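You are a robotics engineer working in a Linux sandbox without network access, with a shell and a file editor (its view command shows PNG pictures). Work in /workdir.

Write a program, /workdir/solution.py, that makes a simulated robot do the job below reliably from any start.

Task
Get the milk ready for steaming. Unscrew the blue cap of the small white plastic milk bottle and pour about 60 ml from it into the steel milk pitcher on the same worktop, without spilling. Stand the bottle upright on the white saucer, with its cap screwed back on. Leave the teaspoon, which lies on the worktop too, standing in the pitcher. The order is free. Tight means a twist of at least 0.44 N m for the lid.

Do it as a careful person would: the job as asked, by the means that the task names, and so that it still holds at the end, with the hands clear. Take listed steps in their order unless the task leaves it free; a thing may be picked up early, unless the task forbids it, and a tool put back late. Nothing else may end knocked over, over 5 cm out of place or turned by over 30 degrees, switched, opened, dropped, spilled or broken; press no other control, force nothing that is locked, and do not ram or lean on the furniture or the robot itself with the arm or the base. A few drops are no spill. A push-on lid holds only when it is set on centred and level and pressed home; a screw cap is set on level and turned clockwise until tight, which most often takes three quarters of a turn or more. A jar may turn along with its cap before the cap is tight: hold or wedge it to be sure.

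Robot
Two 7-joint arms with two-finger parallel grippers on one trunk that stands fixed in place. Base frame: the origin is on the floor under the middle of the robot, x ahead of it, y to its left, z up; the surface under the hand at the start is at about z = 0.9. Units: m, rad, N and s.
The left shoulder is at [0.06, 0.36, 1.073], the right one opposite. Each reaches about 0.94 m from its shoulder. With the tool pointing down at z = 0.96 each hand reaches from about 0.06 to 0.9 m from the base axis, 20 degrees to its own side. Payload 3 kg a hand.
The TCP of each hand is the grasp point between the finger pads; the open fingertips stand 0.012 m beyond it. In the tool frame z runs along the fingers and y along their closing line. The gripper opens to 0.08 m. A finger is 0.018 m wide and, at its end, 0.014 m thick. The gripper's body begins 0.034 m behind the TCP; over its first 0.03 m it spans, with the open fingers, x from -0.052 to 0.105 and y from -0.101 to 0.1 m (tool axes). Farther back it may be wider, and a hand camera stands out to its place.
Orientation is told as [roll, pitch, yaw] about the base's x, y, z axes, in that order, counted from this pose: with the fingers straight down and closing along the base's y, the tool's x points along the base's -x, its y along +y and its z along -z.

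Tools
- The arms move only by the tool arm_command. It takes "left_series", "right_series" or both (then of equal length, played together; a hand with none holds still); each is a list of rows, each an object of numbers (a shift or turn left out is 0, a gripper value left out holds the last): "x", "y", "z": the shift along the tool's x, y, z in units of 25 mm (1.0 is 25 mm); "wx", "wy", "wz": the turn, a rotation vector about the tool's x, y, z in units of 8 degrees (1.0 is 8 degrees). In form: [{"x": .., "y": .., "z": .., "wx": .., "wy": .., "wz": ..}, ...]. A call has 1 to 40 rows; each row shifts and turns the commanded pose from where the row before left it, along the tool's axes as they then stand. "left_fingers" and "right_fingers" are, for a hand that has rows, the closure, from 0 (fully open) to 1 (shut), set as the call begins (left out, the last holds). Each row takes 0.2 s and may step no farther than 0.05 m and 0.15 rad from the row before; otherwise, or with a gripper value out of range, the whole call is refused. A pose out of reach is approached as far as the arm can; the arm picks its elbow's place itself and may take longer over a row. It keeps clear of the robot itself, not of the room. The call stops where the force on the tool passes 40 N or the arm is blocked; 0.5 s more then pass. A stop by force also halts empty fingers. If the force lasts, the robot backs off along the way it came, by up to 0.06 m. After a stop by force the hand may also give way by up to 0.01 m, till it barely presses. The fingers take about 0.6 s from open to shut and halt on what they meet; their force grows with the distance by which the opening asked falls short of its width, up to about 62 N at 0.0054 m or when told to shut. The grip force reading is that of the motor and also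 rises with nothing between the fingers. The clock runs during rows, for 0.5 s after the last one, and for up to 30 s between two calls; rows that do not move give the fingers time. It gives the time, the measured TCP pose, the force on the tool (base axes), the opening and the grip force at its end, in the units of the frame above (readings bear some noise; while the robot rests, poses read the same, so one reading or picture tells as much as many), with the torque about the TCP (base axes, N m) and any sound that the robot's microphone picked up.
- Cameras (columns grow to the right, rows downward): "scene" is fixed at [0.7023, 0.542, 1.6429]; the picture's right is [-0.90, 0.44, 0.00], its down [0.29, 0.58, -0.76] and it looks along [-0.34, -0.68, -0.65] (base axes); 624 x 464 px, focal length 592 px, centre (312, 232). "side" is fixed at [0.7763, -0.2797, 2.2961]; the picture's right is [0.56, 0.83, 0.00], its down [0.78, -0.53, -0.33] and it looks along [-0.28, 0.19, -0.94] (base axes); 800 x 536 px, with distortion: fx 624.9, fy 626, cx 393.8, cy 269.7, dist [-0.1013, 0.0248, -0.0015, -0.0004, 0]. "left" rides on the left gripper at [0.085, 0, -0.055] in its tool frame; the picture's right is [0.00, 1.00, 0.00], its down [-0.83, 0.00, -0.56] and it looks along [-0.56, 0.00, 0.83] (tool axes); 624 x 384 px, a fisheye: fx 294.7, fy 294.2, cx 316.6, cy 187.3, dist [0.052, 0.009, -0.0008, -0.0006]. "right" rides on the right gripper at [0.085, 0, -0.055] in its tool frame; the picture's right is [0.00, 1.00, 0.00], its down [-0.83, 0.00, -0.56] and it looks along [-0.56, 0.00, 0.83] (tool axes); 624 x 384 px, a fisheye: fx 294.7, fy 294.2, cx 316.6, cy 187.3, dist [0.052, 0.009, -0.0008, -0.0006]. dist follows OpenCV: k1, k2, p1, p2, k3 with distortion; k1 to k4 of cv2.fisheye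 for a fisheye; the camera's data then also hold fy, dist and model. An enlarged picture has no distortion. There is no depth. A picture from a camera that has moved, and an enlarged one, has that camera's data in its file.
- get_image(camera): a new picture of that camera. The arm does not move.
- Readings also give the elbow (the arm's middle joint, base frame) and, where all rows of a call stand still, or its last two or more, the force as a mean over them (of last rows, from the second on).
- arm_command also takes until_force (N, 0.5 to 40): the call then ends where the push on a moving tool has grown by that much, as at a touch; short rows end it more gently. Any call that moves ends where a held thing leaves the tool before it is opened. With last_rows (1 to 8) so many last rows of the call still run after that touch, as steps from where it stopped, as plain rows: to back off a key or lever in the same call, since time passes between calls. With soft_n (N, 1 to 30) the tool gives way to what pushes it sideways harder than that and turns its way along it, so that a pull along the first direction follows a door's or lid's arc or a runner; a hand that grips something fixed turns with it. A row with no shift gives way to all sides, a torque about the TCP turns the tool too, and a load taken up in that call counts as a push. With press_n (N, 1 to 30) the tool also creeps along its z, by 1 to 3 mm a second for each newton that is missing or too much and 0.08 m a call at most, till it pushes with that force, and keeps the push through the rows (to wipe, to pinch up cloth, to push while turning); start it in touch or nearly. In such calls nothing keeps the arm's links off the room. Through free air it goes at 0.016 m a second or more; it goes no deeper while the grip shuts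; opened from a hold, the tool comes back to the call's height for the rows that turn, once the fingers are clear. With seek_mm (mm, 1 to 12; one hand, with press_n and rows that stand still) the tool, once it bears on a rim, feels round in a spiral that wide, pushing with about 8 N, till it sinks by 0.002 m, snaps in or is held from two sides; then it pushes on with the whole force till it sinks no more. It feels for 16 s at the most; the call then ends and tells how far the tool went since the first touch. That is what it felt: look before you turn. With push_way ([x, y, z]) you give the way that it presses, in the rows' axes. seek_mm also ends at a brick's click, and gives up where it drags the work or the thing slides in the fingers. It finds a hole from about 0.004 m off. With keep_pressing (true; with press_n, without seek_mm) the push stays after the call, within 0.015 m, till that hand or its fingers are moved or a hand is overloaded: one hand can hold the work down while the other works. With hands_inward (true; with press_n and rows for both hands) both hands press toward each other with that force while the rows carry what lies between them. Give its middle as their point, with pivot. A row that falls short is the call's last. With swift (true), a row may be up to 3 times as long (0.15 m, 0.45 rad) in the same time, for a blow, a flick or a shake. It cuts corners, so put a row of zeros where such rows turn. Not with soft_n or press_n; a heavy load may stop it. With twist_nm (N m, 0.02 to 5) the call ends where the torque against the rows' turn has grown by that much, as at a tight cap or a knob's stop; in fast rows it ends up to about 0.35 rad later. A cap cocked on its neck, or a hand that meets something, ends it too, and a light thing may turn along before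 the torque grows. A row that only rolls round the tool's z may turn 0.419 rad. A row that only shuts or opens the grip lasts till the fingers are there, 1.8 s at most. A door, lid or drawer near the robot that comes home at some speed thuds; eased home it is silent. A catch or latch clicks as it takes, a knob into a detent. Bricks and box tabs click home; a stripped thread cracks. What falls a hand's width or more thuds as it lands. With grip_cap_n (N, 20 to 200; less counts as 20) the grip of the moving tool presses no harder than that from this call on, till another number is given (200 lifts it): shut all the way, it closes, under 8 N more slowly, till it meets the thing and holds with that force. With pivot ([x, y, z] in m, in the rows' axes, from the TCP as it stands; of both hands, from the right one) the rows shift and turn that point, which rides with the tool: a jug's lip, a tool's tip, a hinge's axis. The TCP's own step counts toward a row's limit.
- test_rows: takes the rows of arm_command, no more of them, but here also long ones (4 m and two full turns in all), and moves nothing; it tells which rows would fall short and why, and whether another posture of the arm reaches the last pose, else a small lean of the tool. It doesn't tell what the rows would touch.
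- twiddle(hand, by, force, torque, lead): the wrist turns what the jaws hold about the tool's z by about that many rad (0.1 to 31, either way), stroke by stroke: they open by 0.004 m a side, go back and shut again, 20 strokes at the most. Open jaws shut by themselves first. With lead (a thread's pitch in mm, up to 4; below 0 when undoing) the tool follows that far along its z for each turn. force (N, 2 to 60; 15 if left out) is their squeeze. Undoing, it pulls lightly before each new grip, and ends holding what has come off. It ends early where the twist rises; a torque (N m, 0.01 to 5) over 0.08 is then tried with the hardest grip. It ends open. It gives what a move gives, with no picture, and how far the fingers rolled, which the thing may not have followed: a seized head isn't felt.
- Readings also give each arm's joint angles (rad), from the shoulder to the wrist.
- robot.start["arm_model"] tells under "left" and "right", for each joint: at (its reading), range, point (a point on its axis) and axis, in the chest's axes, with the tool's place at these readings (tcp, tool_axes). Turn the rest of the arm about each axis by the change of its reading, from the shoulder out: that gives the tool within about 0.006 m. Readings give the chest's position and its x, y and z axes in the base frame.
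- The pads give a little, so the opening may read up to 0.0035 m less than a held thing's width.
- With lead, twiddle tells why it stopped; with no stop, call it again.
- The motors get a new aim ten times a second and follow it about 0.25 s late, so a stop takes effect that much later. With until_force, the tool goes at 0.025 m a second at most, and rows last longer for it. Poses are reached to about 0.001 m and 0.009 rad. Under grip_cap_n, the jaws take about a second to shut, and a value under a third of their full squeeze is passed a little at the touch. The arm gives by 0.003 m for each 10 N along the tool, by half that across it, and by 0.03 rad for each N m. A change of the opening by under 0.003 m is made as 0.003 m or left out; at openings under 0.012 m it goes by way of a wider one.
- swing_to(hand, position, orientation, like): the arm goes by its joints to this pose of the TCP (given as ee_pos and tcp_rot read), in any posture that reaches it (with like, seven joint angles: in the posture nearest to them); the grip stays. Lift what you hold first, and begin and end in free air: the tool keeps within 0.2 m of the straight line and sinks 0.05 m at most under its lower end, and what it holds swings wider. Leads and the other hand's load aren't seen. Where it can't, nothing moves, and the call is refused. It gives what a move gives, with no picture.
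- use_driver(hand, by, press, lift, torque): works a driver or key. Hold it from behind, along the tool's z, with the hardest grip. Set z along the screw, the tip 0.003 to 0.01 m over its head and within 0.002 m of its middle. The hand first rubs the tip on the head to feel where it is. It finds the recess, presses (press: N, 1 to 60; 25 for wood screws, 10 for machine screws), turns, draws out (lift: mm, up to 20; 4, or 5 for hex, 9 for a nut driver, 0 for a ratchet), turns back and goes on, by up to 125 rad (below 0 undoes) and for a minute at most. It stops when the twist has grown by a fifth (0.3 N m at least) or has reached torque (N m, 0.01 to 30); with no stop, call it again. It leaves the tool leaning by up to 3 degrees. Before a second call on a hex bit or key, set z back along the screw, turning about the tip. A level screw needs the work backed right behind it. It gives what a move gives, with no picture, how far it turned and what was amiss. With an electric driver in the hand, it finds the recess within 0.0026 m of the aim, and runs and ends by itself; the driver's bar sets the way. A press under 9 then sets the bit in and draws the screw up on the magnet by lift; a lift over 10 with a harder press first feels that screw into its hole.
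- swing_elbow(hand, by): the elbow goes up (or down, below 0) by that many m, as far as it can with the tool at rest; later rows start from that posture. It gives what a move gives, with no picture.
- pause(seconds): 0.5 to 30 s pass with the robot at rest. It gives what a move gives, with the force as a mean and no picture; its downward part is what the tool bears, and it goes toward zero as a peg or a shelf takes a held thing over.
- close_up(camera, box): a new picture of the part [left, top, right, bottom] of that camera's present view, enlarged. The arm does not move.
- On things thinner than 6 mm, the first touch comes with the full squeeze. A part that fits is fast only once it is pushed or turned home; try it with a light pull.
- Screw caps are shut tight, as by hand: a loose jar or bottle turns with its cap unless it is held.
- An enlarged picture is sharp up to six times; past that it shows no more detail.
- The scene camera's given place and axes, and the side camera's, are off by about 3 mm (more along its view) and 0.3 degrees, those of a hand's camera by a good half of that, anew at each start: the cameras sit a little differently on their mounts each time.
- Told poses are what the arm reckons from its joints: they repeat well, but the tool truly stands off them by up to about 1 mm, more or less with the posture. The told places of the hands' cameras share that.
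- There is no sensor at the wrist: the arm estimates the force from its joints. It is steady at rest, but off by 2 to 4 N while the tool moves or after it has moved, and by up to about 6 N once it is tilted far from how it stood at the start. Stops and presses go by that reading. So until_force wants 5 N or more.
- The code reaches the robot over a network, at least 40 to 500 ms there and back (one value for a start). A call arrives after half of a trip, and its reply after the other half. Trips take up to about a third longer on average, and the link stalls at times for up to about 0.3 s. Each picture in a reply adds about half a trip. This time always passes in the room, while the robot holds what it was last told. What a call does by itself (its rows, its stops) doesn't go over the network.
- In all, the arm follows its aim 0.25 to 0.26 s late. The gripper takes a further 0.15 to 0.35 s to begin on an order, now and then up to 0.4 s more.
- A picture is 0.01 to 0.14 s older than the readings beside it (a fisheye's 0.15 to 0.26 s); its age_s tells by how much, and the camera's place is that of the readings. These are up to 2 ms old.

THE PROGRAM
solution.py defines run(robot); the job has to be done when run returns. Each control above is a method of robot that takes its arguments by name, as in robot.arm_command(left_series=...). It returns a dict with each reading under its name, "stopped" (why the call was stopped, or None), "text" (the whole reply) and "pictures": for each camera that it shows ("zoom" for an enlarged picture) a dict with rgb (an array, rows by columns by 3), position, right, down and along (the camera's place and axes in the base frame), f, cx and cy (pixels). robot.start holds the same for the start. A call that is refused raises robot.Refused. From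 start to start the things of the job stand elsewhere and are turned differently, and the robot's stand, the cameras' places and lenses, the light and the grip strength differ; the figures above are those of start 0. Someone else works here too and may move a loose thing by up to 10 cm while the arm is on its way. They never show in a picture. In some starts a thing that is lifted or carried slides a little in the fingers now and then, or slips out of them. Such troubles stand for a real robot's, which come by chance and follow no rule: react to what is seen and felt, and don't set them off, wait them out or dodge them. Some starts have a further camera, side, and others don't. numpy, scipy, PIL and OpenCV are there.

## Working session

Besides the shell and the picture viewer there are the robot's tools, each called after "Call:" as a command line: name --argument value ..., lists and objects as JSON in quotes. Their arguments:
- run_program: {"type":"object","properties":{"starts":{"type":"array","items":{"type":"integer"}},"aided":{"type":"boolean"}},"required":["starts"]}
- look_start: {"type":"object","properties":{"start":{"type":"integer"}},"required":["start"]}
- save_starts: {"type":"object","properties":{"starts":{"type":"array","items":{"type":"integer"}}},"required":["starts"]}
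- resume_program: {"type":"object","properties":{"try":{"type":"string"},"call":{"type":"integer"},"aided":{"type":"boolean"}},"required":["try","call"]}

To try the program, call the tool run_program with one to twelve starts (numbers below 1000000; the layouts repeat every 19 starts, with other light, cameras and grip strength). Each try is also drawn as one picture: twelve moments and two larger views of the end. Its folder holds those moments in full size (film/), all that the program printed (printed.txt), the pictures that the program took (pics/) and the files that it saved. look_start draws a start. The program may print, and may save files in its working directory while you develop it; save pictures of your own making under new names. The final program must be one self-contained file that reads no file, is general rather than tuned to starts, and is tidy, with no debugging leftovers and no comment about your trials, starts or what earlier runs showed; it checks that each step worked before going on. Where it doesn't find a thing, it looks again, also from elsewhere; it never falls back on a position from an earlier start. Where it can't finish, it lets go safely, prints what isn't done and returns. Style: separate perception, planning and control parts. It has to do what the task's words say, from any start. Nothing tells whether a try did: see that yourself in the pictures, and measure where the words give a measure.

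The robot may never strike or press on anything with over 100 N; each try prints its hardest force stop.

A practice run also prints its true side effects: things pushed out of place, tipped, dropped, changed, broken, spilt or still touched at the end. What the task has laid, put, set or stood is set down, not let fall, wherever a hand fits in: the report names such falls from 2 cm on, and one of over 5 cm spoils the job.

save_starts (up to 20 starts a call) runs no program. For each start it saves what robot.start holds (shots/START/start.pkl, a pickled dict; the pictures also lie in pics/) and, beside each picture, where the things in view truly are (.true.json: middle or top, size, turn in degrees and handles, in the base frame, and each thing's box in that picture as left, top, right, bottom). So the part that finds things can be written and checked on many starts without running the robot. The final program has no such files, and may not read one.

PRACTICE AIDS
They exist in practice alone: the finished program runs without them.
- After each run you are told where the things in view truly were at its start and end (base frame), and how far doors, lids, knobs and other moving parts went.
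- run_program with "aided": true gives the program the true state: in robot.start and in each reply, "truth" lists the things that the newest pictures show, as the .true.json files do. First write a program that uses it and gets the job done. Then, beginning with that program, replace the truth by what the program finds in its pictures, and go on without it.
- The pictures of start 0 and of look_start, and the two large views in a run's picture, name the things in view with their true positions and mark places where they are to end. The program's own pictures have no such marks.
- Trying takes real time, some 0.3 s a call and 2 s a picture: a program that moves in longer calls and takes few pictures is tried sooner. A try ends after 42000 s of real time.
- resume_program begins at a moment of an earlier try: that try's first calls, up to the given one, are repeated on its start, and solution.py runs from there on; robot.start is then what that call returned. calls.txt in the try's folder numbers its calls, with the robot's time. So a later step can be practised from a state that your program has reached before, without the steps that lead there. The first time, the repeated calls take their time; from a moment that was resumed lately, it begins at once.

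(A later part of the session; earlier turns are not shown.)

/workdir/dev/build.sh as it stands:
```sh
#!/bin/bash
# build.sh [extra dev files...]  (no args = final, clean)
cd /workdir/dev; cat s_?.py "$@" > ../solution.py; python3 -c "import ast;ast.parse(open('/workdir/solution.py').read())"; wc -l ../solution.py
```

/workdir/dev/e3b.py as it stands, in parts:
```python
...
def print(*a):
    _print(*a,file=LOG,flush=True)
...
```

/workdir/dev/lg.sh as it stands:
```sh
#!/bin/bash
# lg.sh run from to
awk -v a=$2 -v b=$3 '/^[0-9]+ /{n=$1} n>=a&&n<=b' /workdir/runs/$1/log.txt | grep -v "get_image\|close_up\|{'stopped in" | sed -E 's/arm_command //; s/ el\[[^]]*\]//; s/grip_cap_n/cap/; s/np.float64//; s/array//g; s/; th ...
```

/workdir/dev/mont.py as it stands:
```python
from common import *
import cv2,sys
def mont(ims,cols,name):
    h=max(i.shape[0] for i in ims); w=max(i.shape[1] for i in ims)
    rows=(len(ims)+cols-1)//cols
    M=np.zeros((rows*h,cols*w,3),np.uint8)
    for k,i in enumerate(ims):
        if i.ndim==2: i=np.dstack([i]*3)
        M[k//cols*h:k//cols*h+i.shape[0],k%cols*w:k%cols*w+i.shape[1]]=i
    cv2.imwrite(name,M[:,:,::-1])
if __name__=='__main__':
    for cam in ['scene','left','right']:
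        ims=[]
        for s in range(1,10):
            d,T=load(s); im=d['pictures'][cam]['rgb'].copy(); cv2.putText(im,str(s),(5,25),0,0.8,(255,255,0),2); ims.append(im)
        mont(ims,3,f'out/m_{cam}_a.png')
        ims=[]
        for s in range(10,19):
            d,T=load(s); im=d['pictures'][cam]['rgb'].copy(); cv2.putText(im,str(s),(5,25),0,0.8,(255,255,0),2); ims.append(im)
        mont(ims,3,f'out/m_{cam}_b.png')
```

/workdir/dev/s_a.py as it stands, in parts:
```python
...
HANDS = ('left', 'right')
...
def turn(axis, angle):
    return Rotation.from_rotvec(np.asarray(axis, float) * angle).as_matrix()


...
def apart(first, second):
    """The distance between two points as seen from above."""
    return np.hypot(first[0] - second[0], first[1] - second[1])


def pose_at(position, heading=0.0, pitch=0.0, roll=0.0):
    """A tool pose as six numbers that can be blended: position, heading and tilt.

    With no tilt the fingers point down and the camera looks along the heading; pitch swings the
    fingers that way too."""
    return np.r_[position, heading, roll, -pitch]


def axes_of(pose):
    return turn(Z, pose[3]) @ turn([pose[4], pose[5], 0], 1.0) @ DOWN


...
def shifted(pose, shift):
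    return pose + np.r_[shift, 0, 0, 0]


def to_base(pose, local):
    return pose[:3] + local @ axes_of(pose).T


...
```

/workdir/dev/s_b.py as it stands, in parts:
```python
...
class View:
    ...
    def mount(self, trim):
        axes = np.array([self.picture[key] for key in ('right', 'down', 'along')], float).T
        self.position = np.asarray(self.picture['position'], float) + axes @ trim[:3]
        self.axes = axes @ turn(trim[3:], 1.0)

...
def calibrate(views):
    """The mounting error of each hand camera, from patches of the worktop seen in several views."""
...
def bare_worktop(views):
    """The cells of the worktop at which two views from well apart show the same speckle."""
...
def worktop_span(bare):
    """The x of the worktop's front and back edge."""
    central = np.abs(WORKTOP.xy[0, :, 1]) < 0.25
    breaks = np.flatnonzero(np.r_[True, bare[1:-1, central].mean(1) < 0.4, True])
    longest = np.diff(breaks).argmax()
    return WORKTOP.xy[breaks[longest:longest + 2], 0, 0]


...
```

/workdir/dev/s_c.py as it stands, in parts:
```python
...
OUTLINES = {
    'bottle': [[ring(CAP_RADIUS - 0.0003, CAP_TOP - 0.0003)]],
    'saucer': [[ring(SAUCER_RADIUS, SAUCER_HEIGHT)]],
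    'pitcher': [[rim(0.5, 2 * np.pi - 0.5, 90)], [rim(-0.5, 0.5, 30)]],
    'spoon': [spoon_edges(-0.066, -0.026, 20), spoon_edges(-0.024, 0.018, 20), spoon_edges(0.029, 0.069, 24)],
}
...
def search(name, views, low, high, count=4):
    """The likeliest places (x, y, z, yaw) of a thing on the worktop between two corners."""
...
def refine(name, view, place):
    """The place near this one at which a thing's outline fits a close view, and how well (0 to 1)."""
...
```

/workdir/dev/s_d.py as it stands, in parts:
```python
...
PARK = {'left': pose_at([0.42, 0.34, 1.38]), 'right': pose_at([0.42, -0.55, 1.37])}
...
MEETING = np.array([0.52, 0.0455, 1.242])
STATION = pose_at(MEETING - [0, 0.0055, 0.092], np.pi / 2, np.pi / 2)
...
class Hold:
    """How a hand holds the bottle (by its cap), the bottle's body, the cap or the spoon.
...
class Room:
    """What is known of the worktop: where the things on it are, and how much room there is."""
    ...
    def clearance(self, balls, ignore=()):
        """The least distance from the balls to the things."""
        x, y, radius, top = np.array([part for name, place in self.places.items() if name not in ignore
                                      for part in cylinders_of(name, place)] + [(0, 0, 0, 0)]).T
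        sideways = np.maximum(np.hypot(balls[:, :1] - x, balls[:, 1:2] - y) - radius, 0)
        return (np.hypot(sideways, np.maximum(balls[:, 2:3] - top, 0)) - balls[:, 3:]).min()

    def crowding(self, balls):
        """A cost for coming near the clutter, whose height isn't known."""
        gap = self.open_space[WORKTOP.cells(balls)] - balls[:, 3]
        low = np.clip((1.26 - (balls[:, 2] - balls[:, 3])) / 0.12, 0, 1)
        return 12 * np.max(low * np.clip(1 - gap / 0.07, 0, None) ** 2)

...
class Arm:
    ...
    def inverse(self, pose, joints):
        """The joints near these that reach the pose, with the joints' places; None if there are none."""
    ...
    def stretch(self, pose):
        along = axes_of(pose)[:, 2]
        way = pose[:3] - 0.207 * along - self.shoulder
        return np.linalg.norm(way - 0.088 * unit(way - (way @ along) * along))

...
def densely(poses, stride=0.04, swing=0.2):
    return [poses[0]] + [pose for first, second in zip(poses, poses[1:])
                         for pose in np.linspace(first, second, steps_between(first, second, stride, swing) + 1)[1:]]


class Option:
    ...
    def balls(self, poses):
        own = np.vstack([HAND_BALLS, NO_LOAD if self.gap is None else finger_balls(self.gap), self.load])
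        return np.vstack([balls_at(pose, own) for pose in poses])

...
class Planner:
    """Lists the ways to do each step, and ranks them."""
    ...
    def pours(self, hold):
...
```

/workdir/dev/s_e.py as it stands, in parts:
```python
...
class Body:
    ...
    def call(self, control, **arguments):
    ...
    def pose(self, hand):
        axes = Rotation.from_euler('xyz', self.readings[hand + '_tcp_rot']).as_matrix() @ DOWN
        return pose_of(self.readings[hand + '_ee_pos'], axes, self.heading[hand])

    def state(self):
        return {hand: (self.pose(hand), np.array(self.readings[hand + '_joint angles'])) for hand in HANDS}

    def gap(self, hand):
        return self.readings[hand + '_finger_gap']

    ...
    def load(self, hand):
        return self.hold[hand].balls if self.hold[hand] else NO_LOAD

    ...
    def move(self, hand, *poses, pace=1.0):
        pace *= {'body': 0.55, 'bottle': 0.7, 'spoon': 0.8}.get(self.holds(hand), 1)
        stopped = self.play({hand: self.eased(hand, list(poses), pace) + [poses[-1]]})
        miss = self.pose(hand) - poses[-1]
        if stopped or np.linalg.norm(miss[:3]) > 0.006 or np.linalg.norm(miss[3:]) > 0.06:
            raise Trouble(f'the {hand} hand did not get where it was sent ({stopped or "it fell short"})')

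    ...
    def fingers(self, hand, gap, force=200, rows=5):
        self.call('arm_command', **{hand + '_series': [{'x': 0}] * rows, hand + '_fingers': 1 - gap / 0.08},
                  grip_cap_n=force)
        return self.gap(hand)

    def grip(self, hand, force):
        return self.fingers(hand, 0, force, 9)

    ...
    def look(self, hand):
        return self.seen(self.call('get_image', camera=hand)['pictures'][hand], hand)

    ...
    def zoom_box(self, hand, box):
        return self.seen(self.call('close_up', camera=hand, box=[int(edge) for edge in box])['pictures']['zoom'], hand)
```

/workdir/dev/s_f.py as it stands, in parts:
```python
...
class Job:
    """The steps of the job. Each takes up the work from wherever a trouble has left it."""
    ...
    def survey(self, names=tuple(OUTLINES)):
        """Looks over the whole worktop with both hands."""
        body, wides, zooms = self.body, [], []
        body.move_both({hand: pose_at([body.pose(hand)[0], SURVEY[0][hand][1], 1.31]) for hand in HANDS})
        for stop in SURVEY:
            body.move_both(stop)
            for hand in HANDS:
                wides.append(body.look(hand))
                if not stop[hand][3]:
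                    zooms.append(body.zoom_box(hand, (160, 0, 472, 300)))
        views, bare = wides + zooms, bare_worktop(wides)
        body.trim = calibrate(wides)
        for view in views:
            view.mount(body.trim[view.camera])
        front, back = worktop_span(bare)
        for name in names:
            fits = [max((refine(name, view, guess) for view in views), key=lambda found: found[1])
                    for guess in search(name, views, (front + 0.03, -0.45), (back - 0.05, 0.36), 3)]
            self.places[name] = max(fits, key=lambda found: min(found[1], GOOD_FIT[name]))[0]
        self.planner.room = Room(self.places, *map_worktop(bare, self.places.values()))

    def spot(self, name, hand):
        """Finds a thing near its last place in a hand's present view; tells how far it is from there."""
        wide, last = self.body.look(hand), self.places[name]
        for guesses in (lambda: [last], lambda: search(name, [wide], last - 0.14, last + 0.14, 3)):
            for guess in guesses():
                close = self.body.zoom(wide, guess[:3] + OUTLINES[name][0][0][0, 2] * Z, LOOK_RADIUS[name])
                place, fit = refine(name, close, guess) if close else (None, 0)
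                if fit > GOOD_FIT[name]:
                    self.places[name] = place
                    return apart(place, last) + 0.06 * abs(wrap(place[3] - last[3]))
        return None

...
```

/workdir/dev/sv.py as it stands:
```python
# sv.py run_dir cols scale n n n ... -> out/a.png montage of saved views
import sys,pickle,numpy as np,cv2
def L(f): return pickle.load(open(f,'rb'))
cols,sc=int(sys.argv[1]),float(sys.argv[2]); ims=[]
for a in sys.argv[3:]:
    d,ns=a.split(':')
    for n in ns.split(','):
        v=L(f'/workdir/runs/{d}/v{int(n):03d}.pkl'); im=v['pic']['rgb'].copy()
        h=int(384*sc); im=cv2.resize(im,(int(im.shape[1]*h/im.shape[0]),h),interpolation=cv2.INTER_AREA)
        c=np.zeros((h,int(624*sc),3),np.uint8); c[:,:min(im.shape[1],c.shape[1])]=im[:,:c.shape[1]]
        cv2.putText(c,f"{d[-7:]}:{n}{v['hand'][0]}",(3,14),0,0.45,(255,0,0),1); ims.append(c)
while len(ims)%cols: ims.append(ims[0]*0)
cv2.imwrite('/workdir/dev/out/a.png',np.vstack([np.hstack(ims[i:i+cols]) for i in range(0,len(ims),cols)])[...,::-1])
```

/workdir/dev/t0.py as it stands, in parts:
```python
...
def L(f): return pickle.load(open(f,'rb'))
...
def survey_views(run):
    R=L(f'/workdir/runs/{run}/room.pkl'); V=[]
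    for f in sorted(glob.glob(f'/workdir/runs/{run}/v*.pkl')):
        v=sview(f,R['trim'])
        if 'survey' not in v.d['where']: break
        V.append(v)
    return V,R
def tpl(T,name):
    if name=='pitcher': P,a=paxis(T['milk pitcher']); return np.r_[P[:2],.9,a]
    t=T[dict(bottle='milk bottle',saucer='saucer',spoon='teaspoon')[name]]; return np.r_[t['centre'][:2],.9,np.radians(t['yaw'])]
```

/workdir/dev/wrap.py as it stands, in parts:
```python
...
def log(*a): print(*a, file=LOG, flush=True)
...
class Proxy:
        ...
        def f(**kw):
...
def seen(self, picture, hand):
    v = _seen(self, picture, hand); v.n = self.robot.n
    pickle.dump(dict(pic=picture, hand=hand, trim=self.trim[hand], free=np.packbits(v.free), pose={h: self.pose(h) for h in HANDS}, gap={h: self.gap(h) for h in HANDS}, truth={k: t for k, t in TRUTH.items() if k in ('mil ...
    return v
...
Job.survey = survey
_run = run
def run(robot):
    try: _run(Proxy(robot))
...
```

```bash
cd /workdir/runs; L=/workdir/dev/lg.sh; $L 009_start47 84 99; echo; $L 009_start50 131 142;  echo; $L 009_start51 114 119; echo; $L 009_start52 131 141; echo; $L 009_start54 130 149
```

```text
84 t=215.7 hand_back/grip_top {left: 23} | l [0.5207, 0.046, 1.2393] [0.004, 0.002, -1.565] F[0.1, -0.6, 0.4] g0.0703 0.1 
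85 t=218.5 grip_top/take {left: 9, left_fingers: 1.0, cap: 60} | l [0.5203, 0.046, 1.2394] [0.002, 0.002, -1.571] F[0.0, -1.2, 0.1] g0.0416 59.0 
      T lid [0.52, 0.045, 1.24] -130.0 1
   held bottle shift [ 1.1 -3.4  1.8] swing -0.5 at [0.5213 0.0425 1.2462] fit 0.43
88 t=221.1 close_bottle/hand_back {right: 5, right_fingers: 0.0, cap: 200} | r [0.5195, 0.0335, 1.1519] [0.166, -1.525, 1.404] F[0.3, -0.1, -3.7] g0.08 0.1 
      T milk bottle [0.52, 0.047, 1.167] -137.0 1
      T lid [0.521, 0.045, 1.239] -131.0 1
89 t=223.2 close_bottle/hand_back {right: 7} | r [0.5189, -0.0564, 1.1518] [0.173, -1.525, 1.397] F[0.2, 0.4, -2.1] g0.08 0.1 
      T milk bottle [0.52, 0.047, 1.167] -138.0 2
      T lid [0.521, 0.045, 1.239] -131.0 2
90 t=231.8 close_bottle/hand_back {right: 40} | r [0.4204, -0.5501, 1.3694] [0.002, -0.005, 0.007] F[-2.8, -0.9, -0.8] g0.08 0.0 
      T milk bottle [0.52, 0.046, 1.167] -138.0 1
      T lid [0.52, 0.045, 1.239] -131.0 1
   choose ('left', ([ 0.5369, -0.1581,  1.0492, -0.8196,  0.004 ,  0.01  ]), (1.62)) 1.2 s
92 t=237.3 put_aside/go {left: 19} | l [0.5369, -0.1573, 1.1096] [0.004, 0.014, -0.819] F[2.3, -0.3, -1.5] g0.0412 57.5 
      T milk bottle [0.537, -0.157, 1.039] -94.0 1
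      T lid [0.538, -0.158, 1.111] -88.0 1
93 t=238.9 stand_bottle/put_aside {left: 5} | l [0.5369, -0.1585, 1.0694] [0.005, 0.007, -0.819] F[0.6, -1.5, -0.5] g0.0412 57.0 
      T milk bottle [0.538, -0.159, 0.999] -95.0 1
      T lid [0.538, -0.159, 1.071] -88.0 1
94 t=240.2 put_aside/put_down {left: 3} | l [0.5368, -0.1584, 1.0575] [0.005, 0.007, -0.819] F[1.6, -0.5, 0.2] g0.0412 57.3 
      T milk bottle [0.537, -0.158, 0.987] -95.0 1
      T lid [0.538, -0.159, 1.059] -88.0 1
95 t=242.8 put_aside/put_down {until_force: 7.0, left: 11} | l [0.5372, -0.1584, 1.0476] [0.004, 0.014, -0.819] F[0.3, 0.7, -0.1] g0.0412 57.0 | STOP row 10 (left hand): touch
      T milk bottle [0.538, -0.158, 0.977] -95.0 1
      T lid [0.538, -0.159, 1.049] -88.0 1
96 t=245.6 put_aside/put_down {left: 5, left_fingers: 0.0, cap: 200} | l [0.5374, -0.1583, 1.0474] [0.004, 0.012, -0.819] F[1.2, 0.6, 1.5] g0.0798 0.1 
      T milk bottle [0.528, -0.167, 0.978] -95.0 5
      T lid [0.524, -0.172, 1.05] -88.0 5
97 t=247.8 put_aside/put_down {left: 8} | l [0.536, -0.1581, 1.1372] [0.005, 0.014, -0.818] F[1.3, -0.5, -3.9] g0.08 0.1 
      T milk bottle [0.524, -0.17, 1.067] -95.0 1
      T lid [0.523, -0.172, 1.139] -88.0 2
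98 t=253.3 park/travel {left: 24} | l [0.4212, 0.3405, 1.379] [-0.005, 0.0, -0.002] F[0.5, -1.0, 1.4] g0.08 0.1 
      T milk bottle [0.389, -0.214, 0.936] 124.0 90
   choose ('right', ([ 0.54 , -0.16 ,  1.051,  0.395,  0.   ,  0.   ]), (0.0)) 1.2 s

   refine spoon [0.6357 0.1565 0.9    2.2921] 0.56
133 t=289.5 lift_spoon/approach {left: 5, left_fingers: 0.625, cap: 200} | l [0.6549, 0.1358, 1.0555] [0.002, 0.491, -1.108] F[-0.7, 1.4, 2.1] g0.0302 0.0 
134 t=291.7 lift_spoon/approach {left: 8} | l [0.656, 0.135, 0.9412] [0.002, 0.491, -1.108] F[-0.4, 1.1, 0.6] g0.0302 0.1 
      T teaspoon [0.535, 0.131, 0.907] 129.0 13
   refine spoon [0.6298 0.1494 0.9    2.3057] 0.07
   refine spoon [0.5378 0.1285 0.9    2.2921] 0.4
138 t=295.2 lift_spoon/approach {left: 8} | l [0.6554, 0.1349, 1.0559] [-0.004, 0.481, -1.111] F[-0.3, -0.3, -0.8] g0.0302 0.1 
   choose ('left', ([ 0.5579,  0.1066,  0.9158, -1.1113,  0.    ,  0.4887]), (1.51)) 0.5 s
140 t=299.2 approach/go {left: 16} | l [0.5581, 0.1071, 1.0561] [0.002, 0.492, -1.108] F[-0.3, 0.9, 0.6] g0.0302 0.1 
   refine spoon [0.5387 0.1292 0.9    2.2801] 0.45

114 t=267.8 lift_spoon/approach {left: 8} | l [0.6712, 0.1194, 1.0531] [-0.002, 0.0, 0.766] F[0.1, -0.1, 0.6] g0.0216 0.0 
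   choose ('left', ([ 0.6136,  0.174 ,  0.9226, -2.61  , -0.3491, -0.2618]), (2.08)) 2.0 s
116 t=277.7 approach/go {left: 40} | l [0.6192, 0.1699, 1.1596] [-0.341, -0.241, -2.344] F[-0.2, -0.3, 0.5] g0.0216 0.1 
117 t=281.1 approach/go {left: 13} | l [0.6131, 0.1741, 1.0631] [-0.357, -0.256, -2.559] F[0.1, -0.8, 1.3] g0.0216 0.1 
   refine spoon [0.6151 0.1788 0.9    0.51  ] 0.45

   refine spoon [ 0.8704  0.1733  0.9    -0.9023] 0.71
133 t=290.2 lift_spoon/approach {left: 5, left_fingers: 0.508, cap: 200} | l [0.8511, 0.1988, 1.0559] [-0.004, 0.607, 2.77] F[-0.6, 1.2, 3.0] g0.0399 0.0 
134 t=292.3 lift_spoon/approach {left: 8} | l [0.8511, 0.1978, 0.9407] [0.002, 0.614, 2.765] F[-1.4, 0.9, 3.2] g0.0399 0.1 
   refine spoon [ 0.8702  0.1738  0.9    -0.9023] 0.61
137 t=293.9 stand_spoon/lift_spoon {left: 3} | l [0.8507, 0.1989, 0.9221] [0.002, 0.614, 2.765] F[-2.0, 1.8, 2.1] g0.0399 0.0 
138 t=295.9 stand_spoon/lift_spoon {until_force: 5.0, left: 6} | l [0.8506, 0.1991, 0.9153] [-0.002, 0.609, 2.758] F[-1.1, 0.7, 2.9] g0.0399 0.1 | STOP row 6 (left hand): touch
139 t=297.1 stand_spoon/lift_spoon {left: 3} | l [0.8506, 0.199, 0.9153] [-0.004, 0.609, 2.756] F[-1.4, 0.7, 2.5] g0.0399 0.1 
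140 t=300.0 lift_spoon/take {left: 9, left_fingers: 1.0, cap: 60} | l [0.8508, 0.1991, 0.9189] [-0.003, 0.611, 2.756] F[0.2, 1.1, 7.5] g0.0014 56.6 
      T teaspoon [0.882, 0.183, 0.91] -32.0 86
141 t=302.4 lift_spoon/take {left: 5, left_fingers: 0.475, cap: 200} | l [0.8506, 0.1991, 0.919] [-0.002, 0.609, 2.756] F[0.4, 1.0, 3.2] g0.0413 0.1 
      T teaspoon [0.871, 0.167, 0.907] -36.0 18
   TROUBLE the left hand did not get hold of the spoon

   refine spoon [0.9028 0.0643 0.9    2.895 ] 0.52
132 t=315.3 lift_spoon/approach {left: 5, left_fingers: 0.725, cap: 200} | l [0.8803, 0.0709, 1.0555] [0.002, 0.531, 2.883] F[0.0, 1.6, 0.1] g0.0222 0.1 
133 t=317.7 lift_spoon/approach {left: 8} | l [0.8945, 0.0668, 0.9412] [0.002, 0.525, 2.892] F[0.5, 2.2, 0.4] g0.0222 0.0 
   refine spoon [0.9033 0.0641 0.9    2.8902] 0.54
136 t=320.0 stand_spoon/lift_spoon {left: 3} | l [0.8953, 0.0663, 0.9219] [-0.005, 0.52, 2.89] F[-1.0, 1.5, -0.1] g0.0222 0.1 
137 t=322.1 stand_spoon/lift_spoon {until_force: 5.0, left: 6} | l [0.8954, 0.0663, 0.9148] [0.001, 0.525, 2.892] F[-1.3, 1.1, -0.3] g0.0222 0.1 | STOP row 6 (left hand): touch
138 t=323.4 stand_spoon/lift_spoon {left: 3} | l [0.8954, 0.0664, 0.9148] [0.002, 0.525, 2.894] F[-1.2, 1.2, -0.6] g0.0222 0.0 
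139 t=326.4 lift_spoon/take {left: 9, left_fingers: 1.0, cap: 60} | l [0.8953, 0.0665, 0.9159] [0.002, 0.527, 2.894] F[-1.0, 1.0, 0.6] g0.0045 54.2 
      T teaspoon [0.9, 0.064, 0.907] 164.0 4
140 t=328.2 stand_spoon/lift_spoon {left: 5} | l [0.8953, 0.0664, 0.9406] [0.002, 0.525, 2.894] F[-0.7, 1.0, -2.2] g0.0045 54.0 
      T teaspoon [0.899, 0.064, 0.932] 164.0 4
141 t=330.4 stand_spoon/lift_spoon {left: 7} | l [0.8812, 0.0705, 1.0554] [0.002, 0.525, 2.894] F[1.0, 1.4, -0.4] g0.0045 54.0 
      T teaspoon [0.885, 0.068, 1.047] 164.0 4
   choose ('left', ([ 0.5334,  0.0049,  0.9159, -3.7849, -0.    ,  0.5236]), (0.46)) 1.3 s
144 t=338.6 put_aside/go {left: 32} | l [0.5326, 0.0071, 0.9769] [0.005, 0.518, 2.496] F[-0.7, 2.2, -0.2] g0.0043 54.0 
      T teaspoon [0.536, 0.003, 0.967] 142.0 5
145 t=340.4 stand_spoon/put_aside {left: 5} | l [0.5337, 0.0052, 0.9369] [-0.004, 0.527, 2.494] F[-0.8, 2.0, -0.2] g0.0043 54.2 
      T teaspoon [0.537, 0.001, 0.927] 142.0 5
146 t=341.8 put_aside/put_down {left: 3} | l [0.5337, 0.0054, 0.9236] [-0.004, 0.527, 2.494] F[-0.6, 1.4, -0.7] g0.0043 53.5 
      T teaspoon [0.537, 0.001, 0.913] 142.0 5
147 t=343.7 put_aside/put_down {until_force: 7.0, left: 10} | l [0.5337, 0.0047, 0.9173] [0.0, 0.522, 2.501] F[-1.1, 1.6, -0.7] g0.0048 53.4 | STOP row 6 (left hand): touch
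      T teaspoon [0.537, 0.001, 0.907] 142.0 1
148 t=345.9 put_aside/put_down {left: 5, left_fingers: 0.725, cap: 200} | l [0.5337, 0.0045, 0.9175] [0.0, 0.522, 2.501] F[-1.1, 1.5, -0.5] g0.0217 0.0 
      T teaspoon [0.537, 0.001, 0.907] 142.0 0
149 t=348.3 put_aside/put_down {left: 8} | l [0.5333, 0.0048, 1.0063] [0.0, 0.522, 2.501] F[-0.8, 1.1, -1.3] g0.0217 0.0 
   TROUBLE no clear way was found
```

```bash
cd /workdir/runs; for s in 40 43 47 48 50 51 52 53 54; do echo == $s; grep -A3 "unscrew/twiddle\|screw_cap_on/twiddle\|seek_mm\|screw_cap_on arm_command {until" 009_start$s/log.txt | grep -v "get_image\|close_up\|stopped in row.*': \|^--\|T milk\|unscrew arm" | sed -E 's/arm_command //; s/ el\[[^]]*\]//; s/; the commanded.*//' | cut -c1-200 | grep -v "T lid" | sed -E 's/\{hand[^}]*\}//; s/[a-z_]+\/[a-z_]+ //'; done | grep -v "it has come off\|grip_top\|left_fingers" | cut -c1-170
```

```text
== 40
78 t=177.2 {until_force: 6.0, left: 12} | l [0.5177, 0.0449, 1.2458] [0.005, -0.023, 0.002] F[0.1, -0.3, 0.7] g0.0402 58.7 | STOP stopped in row 11 (left hand): the force
== 43
79 t=157.1 {until_force: 6.0, left: 13} | l [0.5185, 0.0442, 1.2457] [-0.002, 0.007, 0.0] F[0.0, -1.8, 1.6] g0.0408 53.7 | STOP stopped in row 10 (left hand): the force o
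== 47
80 t=170.1 {until_force: 6.0, left: 13} | l [0.5203, 0.0443, 1.2457] [0.007, 0.005, 0.002] F[-1.2, -1.8, -0.2] g0.0401 54.0 | STOP stopped in row 9 (left hand): the force
== 48
80 t=170.8 {until_force: 6.0, left: 13} | l [0.5203, 0.0442, 1.2424] [0.012, -0.011, 0.005] F[-0.3, 0.9, -0.1] g0.0401 52.3 | STOP stopped in row 12 (left hand): the forc
== 50
80 t=169.2 {until_force: 6.0, left: 13} | l [0.5175, 0.0444, 1.2419] [0.002, 0.01, 0.0] F[0.8, -0.2, -0.8] g0.0408 55.6 | STOP stopped in row 11 (left hand): the force on
== 51
78 t=173.4 {until_force: 6.0, left: 13} | l [0.5187, 0.0432, 1.2453] [0.003, -0.007, 0.0] F[-0.8, -0.7, -0.2] g0.0407 55.3 | STOP stopped in row 11 (left hand): the force
== 52
78 t=160.1 {until_force: 6.0, left: 13} | l [0.5187, 0.0476, 1.2548] [-0.001, -0.007, 0.002] F[0.2, 1.4, 1.3] g0.041 55.1 | STOP stopped in row 6 (left hand): the force o
79 t=168.0 {press_n: 8, seek_mm: 4, left: 5} | l [0.5178, 0.0439, 1.2437] [-0.009, -0.003, 0.005] F[0.4, 1.8, 2.0] g0.041 55.2 | STOP stopped in row 5 (left hand): it san
== 53
82 t=164.4 {until_force: 6.0, left: 12} | l [0.5192, 0.0441, 1.2419] [0.005, 0.002, 0.002] F[-0.8, -0.3, -0.9] g0.0409 60.3 | STOP stopped in row 10 (left hand): the forc
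== 54
78 t=172.9 {until_force: 6.0, left: 13} | l [0.5187, 0.0477, 1.258] [0.011, -0.021, 0.005] F[1.9, 1.0, 0.8] g0.0404 50.3 | STOP stopped in row 5 (left hand): the force on
79 t=177.6 {press_n: 8, seek_mm: 4, left: 5} | l [0.5158, 0.0476, 1.2467] [-0.002, -0.014, 0.004] F[1.8, 0.5, 1.6] g0.0402 49.5 | STOP stopped in row 5 (left hand): it sa
```

```bash
cd /workdir/dev; ls ../runs/009_start47/film; grep -n "twiddle" -A1 ../runs/009_start*/log.txt | grep "fingers rolled" | sed -E 's/.*start([0-9]+).log.txt-[0-9]+-/\1/' | cut -c1-100 | tr '\n' ';'; echo; /workdir/dev/lg.sh 009_start47 81 83; ls ../runs/009_start47/ | tr '\n' ' '; python3 sv.py 3 0.8 009_start47:81,86,87 009_start38:58,59 009_start40:58
```

```text
00_0s.png
01_18s.png
02_57s.png
03_68s.png
04_84s.png
05_114s.png
06_139s.png
07_156s.png
08_208s.png
09_237s.png
10_283s.png
11_303s.png
38    {'fingers rolled': -5.76, 'strokes': 3} [[-0.13, 0.0, 0.0]];40    {'fingers rolled': -5.76, 'strokes': 3} [[0.03, -0.07, -0.04]];40    {'fingers rolled': 4.451, 'strokes': 4} [[0.02, 0.05, -0.02]];43    {'fingers rolled': -5.76, 'strokes': 3} [[0.08, -0.15, -0.13]];43    {'fingers rolled': 4.433, 'strokes': 4} [[0.16, 0.03, -0.06]];47    {'fingers rolled': -5.76, 'strokes': 3} [[-0.11, 0.02, -0.19]];47    {'fingers rolled': 4.782, 'strokes': 5} [[0.1, 0.13, -0.22]];48    {'fingers rolled': -5.76, 'strokes': 3} [[0.12, -0.26, -0.14]];48    {'fingers rolled': 4.451, 'strokes': 4} [[0.09, -0.24, -0.13]];50    {'fingers rolled': -5.76, 'strokes': 3} [[-0.04, -0.05, -0.12]];50    {'fingers rolled': 4.346, 'strokes': 4} [[-0.09, 0.14, 0.0]];51    {'fingers rolled': -5.76, 'strokes': 3} [[0.14, 0.1, 0.06]];51    {'fingers rolled': 4.346, 'strokes': 4} [[-0.04, -0.12, 0.04]];52    {'fingers rolled': -5.76, 'strokes': 3} [[-0.36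, 0.33, 0.01]];52    {'fingers rolled': 4.346, 'strokes': 4} [[-0.04, 0.37, -0.2]];53    {'fingers rolled': -5.76, 'strokes': 3} [[0.13, 0.08, -0.08]];53    {'fingers rolled': 4.52, 'strokes': 4} [[0.24, 0.05, -0.04]];54    {'fingers rolled': -5.76, 'strokes': 3} [[0.12, -0.2, -0.05]];54    {'fingers rolled': 4.346, 'strokes': 4} [[0.17, -0.06, 0.06]];55    {'fingers rolled': -5.76, 'strokes': 3} [[0.19, 0.15, -0.03]];
82 t=208.4 close_bottle/screw_cap_on twiddle {hand: left, by: 14.0, force: 30, torque: 0.65, lead: 3} | l [0.5211, 0.0465, 1.2436] [0.011, 0.002, 0.314] F[1.0, -0.5, 0.3] g0.0613 0.0 | STOP the twist at the wri
    {'fingers rolled': 4.782, 'strokes': 5} [[0.1, 0.13, -0.22]]
      T milk bottle [0.52, 0.047, 1.168] -137.0 1
      T lid [0.52, 0.046, 1.24] -130.0 1
83 t=210.4 hand_back/grip_top {left: 5, left_fingers: 0.125, cap: 200} | l [0.5212, 0.0466, 1.2436] [0.011, 0.004, 0.314] F[1.1, -0.7, 0.1] g0.0703 0.1 
calls.txt film film.png log.txt pics printed.txt room.pkl solution.py v003.pkl v004.pkl v005.pkl v006.pkl v008.pkl v009.pkl v011.pkl v012.pkl v013.pkl v014.pkl v016.pkl v017.pkl v019.pkl v020.pkl v021.pkl v022.pkl v026.pkl v027.pkl v030.pkl v031.pkl v035.pkl v036.pkl v038.pkl v039.pkl v050.pkl v051.pkl v052.pkl v053.pkl v059.pkl v060.pkl v062.pkl v063.pkl v064.pkl v065.pkl v070.pkl v071.pkl v072.pkl v073.pkl v075.pkl v076.pkl v077.pkl v078.pkl v081.pkl v086.pkl v087.pkl v101.pkl v102.pkl v103.pkl v104.pkl v107.pkl v108.pkl v109.pkl v110.pkl v111.pkl v114.pkl v115.pkl v116.pkl v117.pkl v120.pkl v121.pkl v122.pkl v125.pkl v126.pkl v127.pkl v128.pkl v129.pkl v132.pkl v133.pkl v136.pkl v137.pkl v140.pkl v141.pkl v142.pkl v143.pkl v145.pkl v146.pkl v148.pkl v149.pkl v150.pkl v151.pkl v153.pkl v154.pkl v156.pkl v157.pkl v158.pkl v159.pkl 
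```

View /workdir/dev/out/a.png

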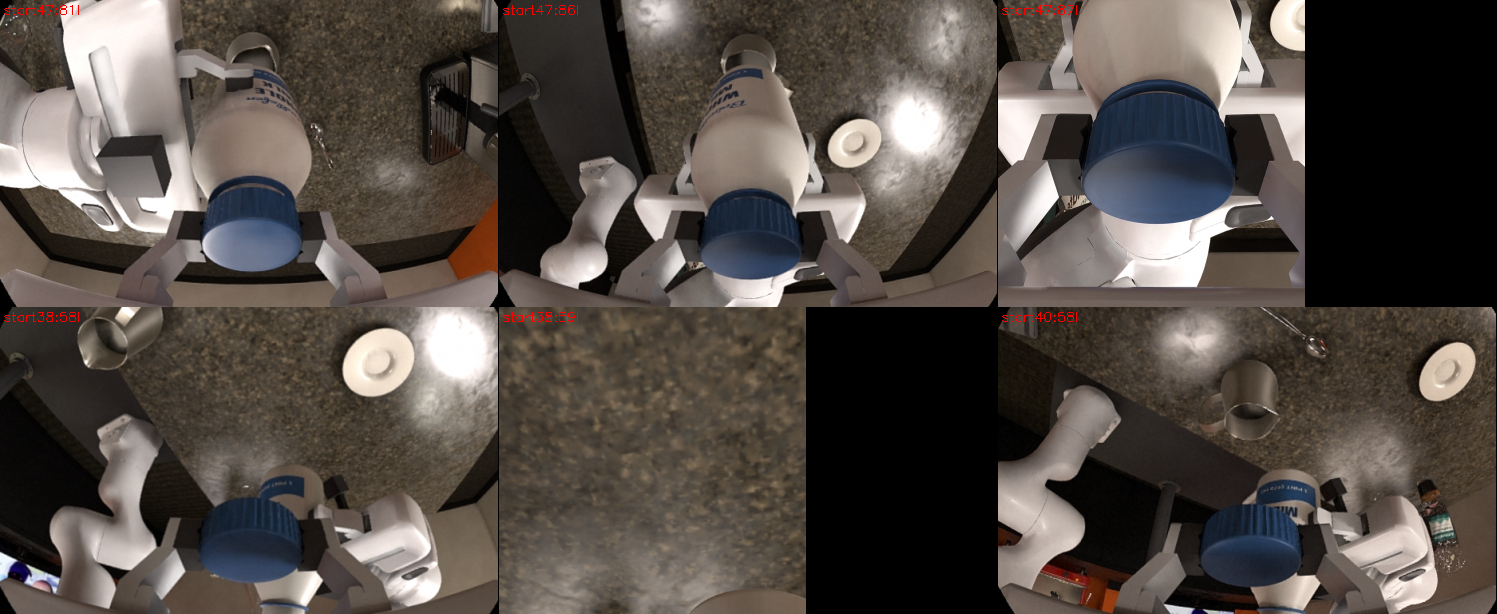

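```bash
cd /workdir/dev; cat > t18.py <<'E'
from t0 import *
for run in [r.split('/')[-1] for r in sorted(glob.glob('/workdir/runs/009*'))]:
    V,R=survey_views(run); bare=bare_worktop([v for v in V if v.picture.get('model')]); T=V[-1].d['truth']; fr,bk=worktop_span(bare)
    print(run[-2:],end=' ')
    for name in OUTLINES:
        out=[]
        for g in search(name,V,(fr+.03,-.45),(bk-.05,.36),3):
            F=sorted([refine(name,v,g) for v in V],key=lambda f:-f[1]); tag=[n[:2] for n in OUTLINES if apart(g,tpl(T,n))<.03]
            out.append(('T' if name[:2] in tag else tag[0] if tag else 'f')+f'{F[0][1]*100:.0f}/{F[2][1]*100:.0f}')
        print(name[:2]+':',*out,end=' | ')
    print(round(fr,2))
E
python3 t18.py; cat > t19.py <<'E'
from t0 import *
R=L('/workdir/runs/009_start55/room.pkl'); pl=Planner(R['start']); P=dict(R['places']); del P['bottle']; pl.room=Room(P,R['bare'],R['open']); print(P)
hold=Hold('body',STATION,turn(Z,np.pi/2),MEETING)
for o in pl.pours(hold):
    b=o.balls(densely(o.poses,.025)); print(round(np.degrees(o.heading)),np.array([pl.arms['right'].stretch(p) for p in o.poses]),round(pl.room.clearance(b,o.ignore),3),round(o.cost,1),round(pl.room.crowding(b),1))
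E
python3 t19.py; grep -n "test" ../runs/009_start55/log.txt | cut -c1-250 | head -5
```

```text
38 bo: T76/69 f10/0 f7/0 | sa: T93/93 pi26/16 f19/15 | pi: T63/57 bo44/39 f43/30 | sp: T49/37 f28/25 f29/20 | 0.2
40 bo: T77/68 f1/0 f9/0 | sa: T91/90 f15/13 f20/17 | pi: T66/52 bo47/37 f27/22 | sp: T43/35 f15/9 f48/27 | 0.28
41 bo: T70/63 f1/0 f9/5 | sa: T92/92 f19/18 f19/16 | pi: T66/56 bo40/33 f37/33 | sp: T48/47 f18/16 f22/11 | 0.2
43 bo: T76/65 f1/1 f6/0 | sa: T94/93 bo30/17 f21/18 | pi: T65/55 bo45/36 f45/37 | sp: T51/43 f47/30 f49/28 | 0.27
47 bo: T72/68 f8/3 f7/0 | sa: T92/91 bo21/20 f19/17 | pi: T61/60 f43/34 bo42/28 | sp: T50/46 f11/10 f46/27 | 0.28
48 bo: T77/65 f12/7 f10/0 | sa: T92/92 bo23/18 f19/19 | pi: T54/49 bo44/39 f39/32 | sp: T44/38 f11/9 f23/21 | 0.29
50 bo: T69/64 f2/0 f1/0 | sa: T95/95 f19/15 bo22/19 | pi: T63/58 bo42/42 f35/33 | sp: T52/39 f43/29 f54/29 | 0.28
51 bo: T72/69 f8/0 f2/0 | sa: T93/93 f22/20 f21/17 | pi: T70/59 bo41/31 f36/33 | sp: T63/52 f21/20 f18/16 | 0.2
52 bo: T76/70 f6/0 f0/0 | sa: T94/94 pi32/28 f22/18 | pi: T74/57 bo48/37 f32/26 | sp: T49/46 f51/32 f33/26 | 0.28
53 bo: T83/73 f5/4 f4/4 | sa: T95/94 f17/14 pi19/12 | pi: T74/58 f41/31 f32/23 | sp: T49/35 f37/30 f24/23 | 0.34
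54 bo: T76/69 f2/0 f1/0 | sa: T94/91 pi26/23 bo22/15 | pi: T69/68 f37/32 f40/32 | sp: T39/34 f7/5 f33/29 | 0.34
55 bo: T77/69 f15/7 f14/0 | sa: T93/92 f23/19 f22/10 | pi: T75/61 bo52/33 f38/35 | sp: T64/52 f22/12 f19/13 | 0.27
{'saucer': array([ 0.67, -0.17,  0.9 ,  0.  ]), 'pitcher': array([ 0.65,  0.19,  0.9 , -1.78]), 'spoon': array([0.56, 0.14, 0.9 , 1.62])}
53 [0.53 0.51 0.5  0.52 0.61] 0.043 8.6 0.0
63 [0.53 0.52 0.51 0.54 0.62] 0.046 9.4 0.0
73 [0.54 0.53 0.53 0.55 0.63] 0.049 10.0 0.0
83 [0.56 0.55 0.55 0.58 0.64] 0.049 10.1 0.0
93 [0.59 0.58 0.59 0.61 0.66] 0.046 9.7 0.0
103 [0.63 0.62 0.63 0.64 0.68] 0.043 9.2 0.0
113 [0.67 0.67 0.67 0.67 0.7 ] 0.04 8.8 0.0
123 [0.72 0.71 0.71 0.71 0.72] 0.041 9.2 0.0
133 [0.76 0.76 0.76 0.75 0.74] 0.043 10.2 0.0
143 [0.81 0.81 0.8  0.78 0.76] 0.044 11.3 0.0
153 [0.85 0.85 0.84 0.82 0.78] 0.044 12.4 0.0
163 [0.9  0.89 0.88 0.85 0.8 ] 0.044 13.4 0.0
```

```bash
cd /workdir/dev; grep " survey {" ../runs/009_start38/log.txt | cut -c1-300; ./lg.sh 009_start55 44 53; cat >> t19.py <<'E'
st=R['start']
def stt(**kw):
    out={}
    for h in HANDS:
        p0=pose_at(st[h+'_ee_pos']); q=np.array(st[h+'_joint angles']); g=kw.get(h,PARK[h])
        for p in densely([p0,g]): q=pl.arms[h].inverse(p,q)[0]
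        out[h]=(g,q)
    return out
S=stt(right=STATION); arm=pl.arms['right']; print(S['right'][1],arm.low,arm.high)
for o in list(pl.pours(hold))[:7:2]:
    route=arm.route(STATION,o.poses[0],o.height); q=S['right'][1]
    for p in densely([STATION]+route+o.poses[1:])[1:]:
        r=arm.inverse(p,q)
        if r is None: print('fail',p,q); break
        q=r[0]
    else: print('ok',q)
E
python3 t19.py | tail -5
```

```text
   survey {'bottle': array([ 0.462 , -0.1564,  0.9   ,  0.    ]), 'saucer': array([ 0.6565, -0.1599,  0.9   ,  0.    ]), 'pitcher': array([ 0.4619, -0.1624,  0.9   ,  0.46  ]), 'spoon': array([ 0.7356, -0.0158,  0.9   , -0.3571])} {'left': array([ 1.1877,  1.3504, -0.0327, -3.0181,  0.3028, -2.147 ]
44 t=95.0 hand_over/take {right: 9, right_fingers: 1.0, cap: 50} | r [0.5204, 0.0396, 1.1498] [-1.867, -1.571, -2.849] F[1.7, 0.0, 0.3] g0.0667 47.7 
45 t=119.0 open_bottle/unscrew twiddle {hand: left, by: -12.0, force: 40, torque: 2.0, lead: -3} | l [0.5201, 0.0453, 1.2484] [0.004, -0.011, 1.044] F[0.4, 1.7, 0.6] g0.0409 35.9 | STOP it has come off its thre
    {'fingers rolled': -5.76, 'strokes': 3} [[0.19, 0.15, -0.03]]
      T milk bottle [0.52, 0.047, 1.165] -54.0 1
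      T lid [0.52, 0.045, 1.245] -84.0 1
46 t=121.5 open_bottle/unscrew {left: 9, left_fingers: 1.0, cap: 60} | l [0.5202, 0.0453, 1.2484] [0.004, -0.011, 1.044] F[0.4, 1.7, 0.7] g0.0406 54.7 
47 t=123.1 open_bottle/unscrew {left: 5} | l [0.5203, 0.0458, 1.2777] [0.004, -0.011, 1.044] F[0.7, 0.0, 1.4] g0.0406 55.5 
      T lid [0.52, 0.045, 1.275] -84.0 1
48 t=127.2 view_mouth/travel {left: 17} | l [0.5399, 0.0454, 1.3332] [0.003, -0.002, 0.005] F[1.5, -0.1, 0.1] g0.0406 54.7 
      T lid [0.539, 0.046, 1.33] -144.0 0
      T lid [0.539, 0.045, 1.33] -144.0 0
      T lid [0.539, 0.046, 1.33] -144.0 0
   held body shift [ 1.   1.8 -2.4] swing -0.8 at [0.5208 0.0464 1.2392] fit 0.62
   held cap shift [-0.5  0.8  0.1] swing -0.6 at [0.5395 0.0462 1.3383] fit 0.6
53 t=132.1 park/travel {left: 13} | l [0.4205, 0.3404, 1.3788] [-0.007, 0.003, 0.0] F[1.1, -0.3, 1.1] g0.0406 54.6 
      T lid [0.42, 0.34, 1.376] -144.0 0
   TROUBLE no clear way was found
[ 1.49  0.04 -1.04  2.23  1.89  1.25 -2.3 ] [-2.86 -1.73 -2.86  0.1  -2.86 -0.58 -3.65] [2.86 1.73 2.86 3.04 2.86 3.12 2.08]
ok [ 1.09  0.48 -0.45  1.58  0.26  1.05 -0.35]
ok [ 0.99  0.54 -0.42  1.49  0.29  1.1  -0.76]
ok [ 0.85  0.64 -0.32  1.3   0.28  1.2  -1.13]
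ok [ 0.74  0.83 -0.26  0.96  0.28  1.37 -1.46]
```

```bash
cd /workdir/dev; python3 - <<'E'
s=open('s_f.py').read()
s=s.replace('''        views, bare = wides + zooms, bare_worktop(wides)
        body.trim = calibrate(wides)
        for view in views:
            view.mount(body.trim[view.camera])
        front, back = worktop_span(bare)
        for name in names:
            fits = [max((refine(name, view, guess) for view in views), key=lambda found: found[1])
                    for guess in search(name, views, (front + 0.03, -0.45), (back - 0.05, 0.36), 3)]
''','''        views, body.trim = wides + zooms, calibrate(wides)
        for view in views:
            view.mount(body.trim[view.camera])
        bare = bare_worktop(wides)
        front, back = worktop_span(bare)
        for name in names:
            guesses = self.vacant(name, search(name, views, (front, -0.45), (back - 0.05, 0.36)))
            fits = [max((refine(name, view, guess) for view in views), key=lambda found: found[1])
                    for guess in guesses]
''')
s=s.replace('''    def spot(self, name, hand):''','''    def vacant(self, name, guesses):
        """The guesses at a thing's place at which no other thing stands."""
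        others = [place for each, place in self.places.items() if each != name and {each, name} != {'bottle', 'saucer'}]
        return [guess for guess in guesses if all(apart(guess, place) > 0.035 for place in others)]

    def spot(self, name, hand):''')
s=s.replace("lambda: search(name, [wide], last - 0.14, last + 0.14, 3))","lambda: self.vacant(name, search(name, [wide], last - 0.14, last + 0.14, 3)))")
open('s_f.py','w').write(s)
s=open('wrap.py').read()
s=s.replace("clock=self.readings['clock'],","clock=self.readings['clock'], state=self.state(),")
s=s.replace("_run = run\n",'''def resumed(robot, name, call):
    import glob
    P = Proxy(robot); P.n = call; R = pickle.load(open(f'/workdir/runs/{name}/room.pkl', 'rb'))
    st = P.start; P.start = R['start']; job = Job(P); P.start = st; b = job.body; b.readings = st; b.trim = R['trim']
    f = [f for f in sorted(glob.glob(f'/workdir/runs/{name}/v*.pkl')) if int(f[-7:-4]) <= call][-1]; d = pickle.load(open(f, 'rb'))
    job.places.update(d['places']); job.planner.room = Room(job.places, R['bare'], R['open'])
    for h in HANDS:
        b.heading[h] = d['pose'][h][3]
        if d['hold'][h] and b.gap(h) < 0.075:
            p = d['pose'][h]; n, a, o = d['hold'][h]; b.hold[h] = Hold(n, p, axes_of(p) @ a, to_base(p, o))
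    pickle.dump(R, open('room.pkl', 'wb'))
    return job
_run = run
''')
open('wrap.py','w').write(s)
E
cat > x1.py <<'E'
def run(robot):
    try: experiment(robot)
    except Exception: log(traceback.format_exc()); print(traceback.format_exc()[-300:])
def experiment(robot):
    t = robot.start['clock']
    if abs(t - 132.1) < .3:
        job = resumed(robot, '009_start55', 53); b = job.body
        pickle.dump(b.state(), open('state.pkl', 'wb')); log(b.state())
    if abs(t - 242.8) < .3:
        job = resumed(robot, '009_start47', 95); b = job.body
        b.look('left'); b.hold['left'] = None
        b.fingers('left', 0.05); b.look('left'); b.fingers('left', 0.08); w = b.look('left'); b.zoom_box('left', (150, 150, 474, 384))
        p = b.pose('left')
        b.move('left', shifted(p, 0.01 * Z), pace=.3); b.look('left')
        b.move('left', p, pace=.3)
        b.move('left', p + [0, 0, 0, .5, 0, 0], pace=.5); b.look('left')
        b.move('left', shifted(b.pose('left'), 0.01 * Z), pace=.3); b.look('left')
    if abs(t - 208.4) < .3:
        job = resumed(robot, '009_start47', 82); b = job.body; b.hold['left'] = None; b.heading['left'] = .3
        b.grip('left', 60)
        for sgn, n in ((1, 10), (-1, 16)):
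            for k in range(n):
                r = b.call('arm_command', left_series=[{'wz': -sgn * 0.5}, {'x': 0}, {'x': 0}])
                log('      yaw', round(np.degrees(b.pose('left')[3]), 1), 'torque', r['left_ft_torque'], r['right_ft_torque'])
                if abs(r['left_ft_torque'][2]) > 1.3: break
E
./build.sh wrap.py x1.py
```

```text
1497 ../solution.py
```

Call:
resume_program --try "009_start55" --call 53 --aided true

```text
start 55: the program ran to its end; ended at 132 s after 0 calls; force stops 0; side effects: milk is still touched; milk/cap is still touched; picture: runs/010_start55/film.png
truly, at the start (base frame, m): milk bottle middle [0.518, -0.085, 0.976], turned -7.0 degrees; milk pitcher middle [0.65, 0.201, 0.948], turned -103.0 degrees; saucer middle [0.675, -0.167, 0.909], turned 140.0 degrees; teaspoon middle [0.563, 0.143, 0.907], turned 93.0 degrees; lid middle [0.518, -0.085, 1.048], turned -7.0 degrees; steam wand middle [0.521, 0.425, 1.104], turned to 42.0 degrees (shut 0.0, open 65.0); power button middle [0.545, 0.505, 1.164], slid to -0.0 (shut 0.0, open 0.002); espresso button middle [0.571, 0.517, 1.164], slid to -0.0 (shut 0.0, open 0.002); long coffee button middle [0.596, 0.529, 1.164], slid to -0.0 (shut 0.0, open 0.002); steam dial middle [0.587, 0.515, 1.123], turned to 0.0 degrees (shut 0.0, open -60.0); chocolate syrup lid middle [0.338, -0.434, 1.104], turned to 163.0 degrees (shut 0.0, open 165.0); rinse button middle [0.622, 0.54, 1.164], slid to -0.0 (shut 0.0, open 0.002); stemmed glass middle [0.405, -0.365, 0.981], turned 90.0 degrees; syrup cap middle [0.403, -0.569, 1.202], turned 130.0 degrees; shot glass middle [0.561, -0.409, 0.934], turned 20.0 degrees
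truly, at the end (base frame, m): milk bottle middle [0.52, 0.047, 1.165], turned -54.0 degrees; milk pitcher middle [0.65, 0.201, 0.948], turned -103.0 degrees; saucer middle [0.675, -0.167, 0.909], turned 140.0 degrees; teaspoon middle [0.563, 0.143, 0.907], turned 93.0 degrees; lid middle [0.42, 0.34, 1.376], turned -144.0 degrees; power button middle [0.545, 0.505, 1.164], slid to -0.0 (shut 0.0, open 0.002); steam wand middle [0.521, 0.425, 1.104], turned to 42.0 degrees (shut 0.0, open 65.0); espresso button middle [0.571, 0.517, 1.164], slid to -0.0 (shut 0.0, open 0.002); long coffee button middle [0.596, 0.529, 1.164], slid to -0.0 (shut 0.0, open 0.002); steam dial middle [0.587, 0.515, 1.123], turned to 0.0 degrees (shut 0.0, open -60.0); rinse button middle [0.622, 0.54, 1.164], slid to -0.0 (shut 0.0, open 0.002); hopper lid middle [0.51, 0.706, 1.222], turned 25.0 degrees
truly, parts that move: steam wand turns from 0 (shut) to 65 (open) degrees: 42 at the start, 42 to 42 on the way, 42 at the end; power button slides from 0 (shut) to 2 (open) mm: -0 at the start, -0 to -0 on the way, -0 at the end; espresso button slides from 0 (shut) to 2 (open) mm: -0 at the start, -0 to -0 on the way, -0 at the end; long coffee button slides from 0 (shut) to 2 (open) mm: -0 at the start, -0 to -0 on the way, -0 at the end; steam dial turns from 0 (shut) to -60 (open) degrees: 0 at the start, 0 to 0 on the way, 0 at the end; chocolate syrup lid turns from 0 (shut) to 165 (open) degrees: 163 at the start, 163 to 163 on the way, 163 at the end; rinse button slides from 0 (shut) to 2 (open) mm: -0 at the start, -0 to -0 on the way, -0 at the end
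```

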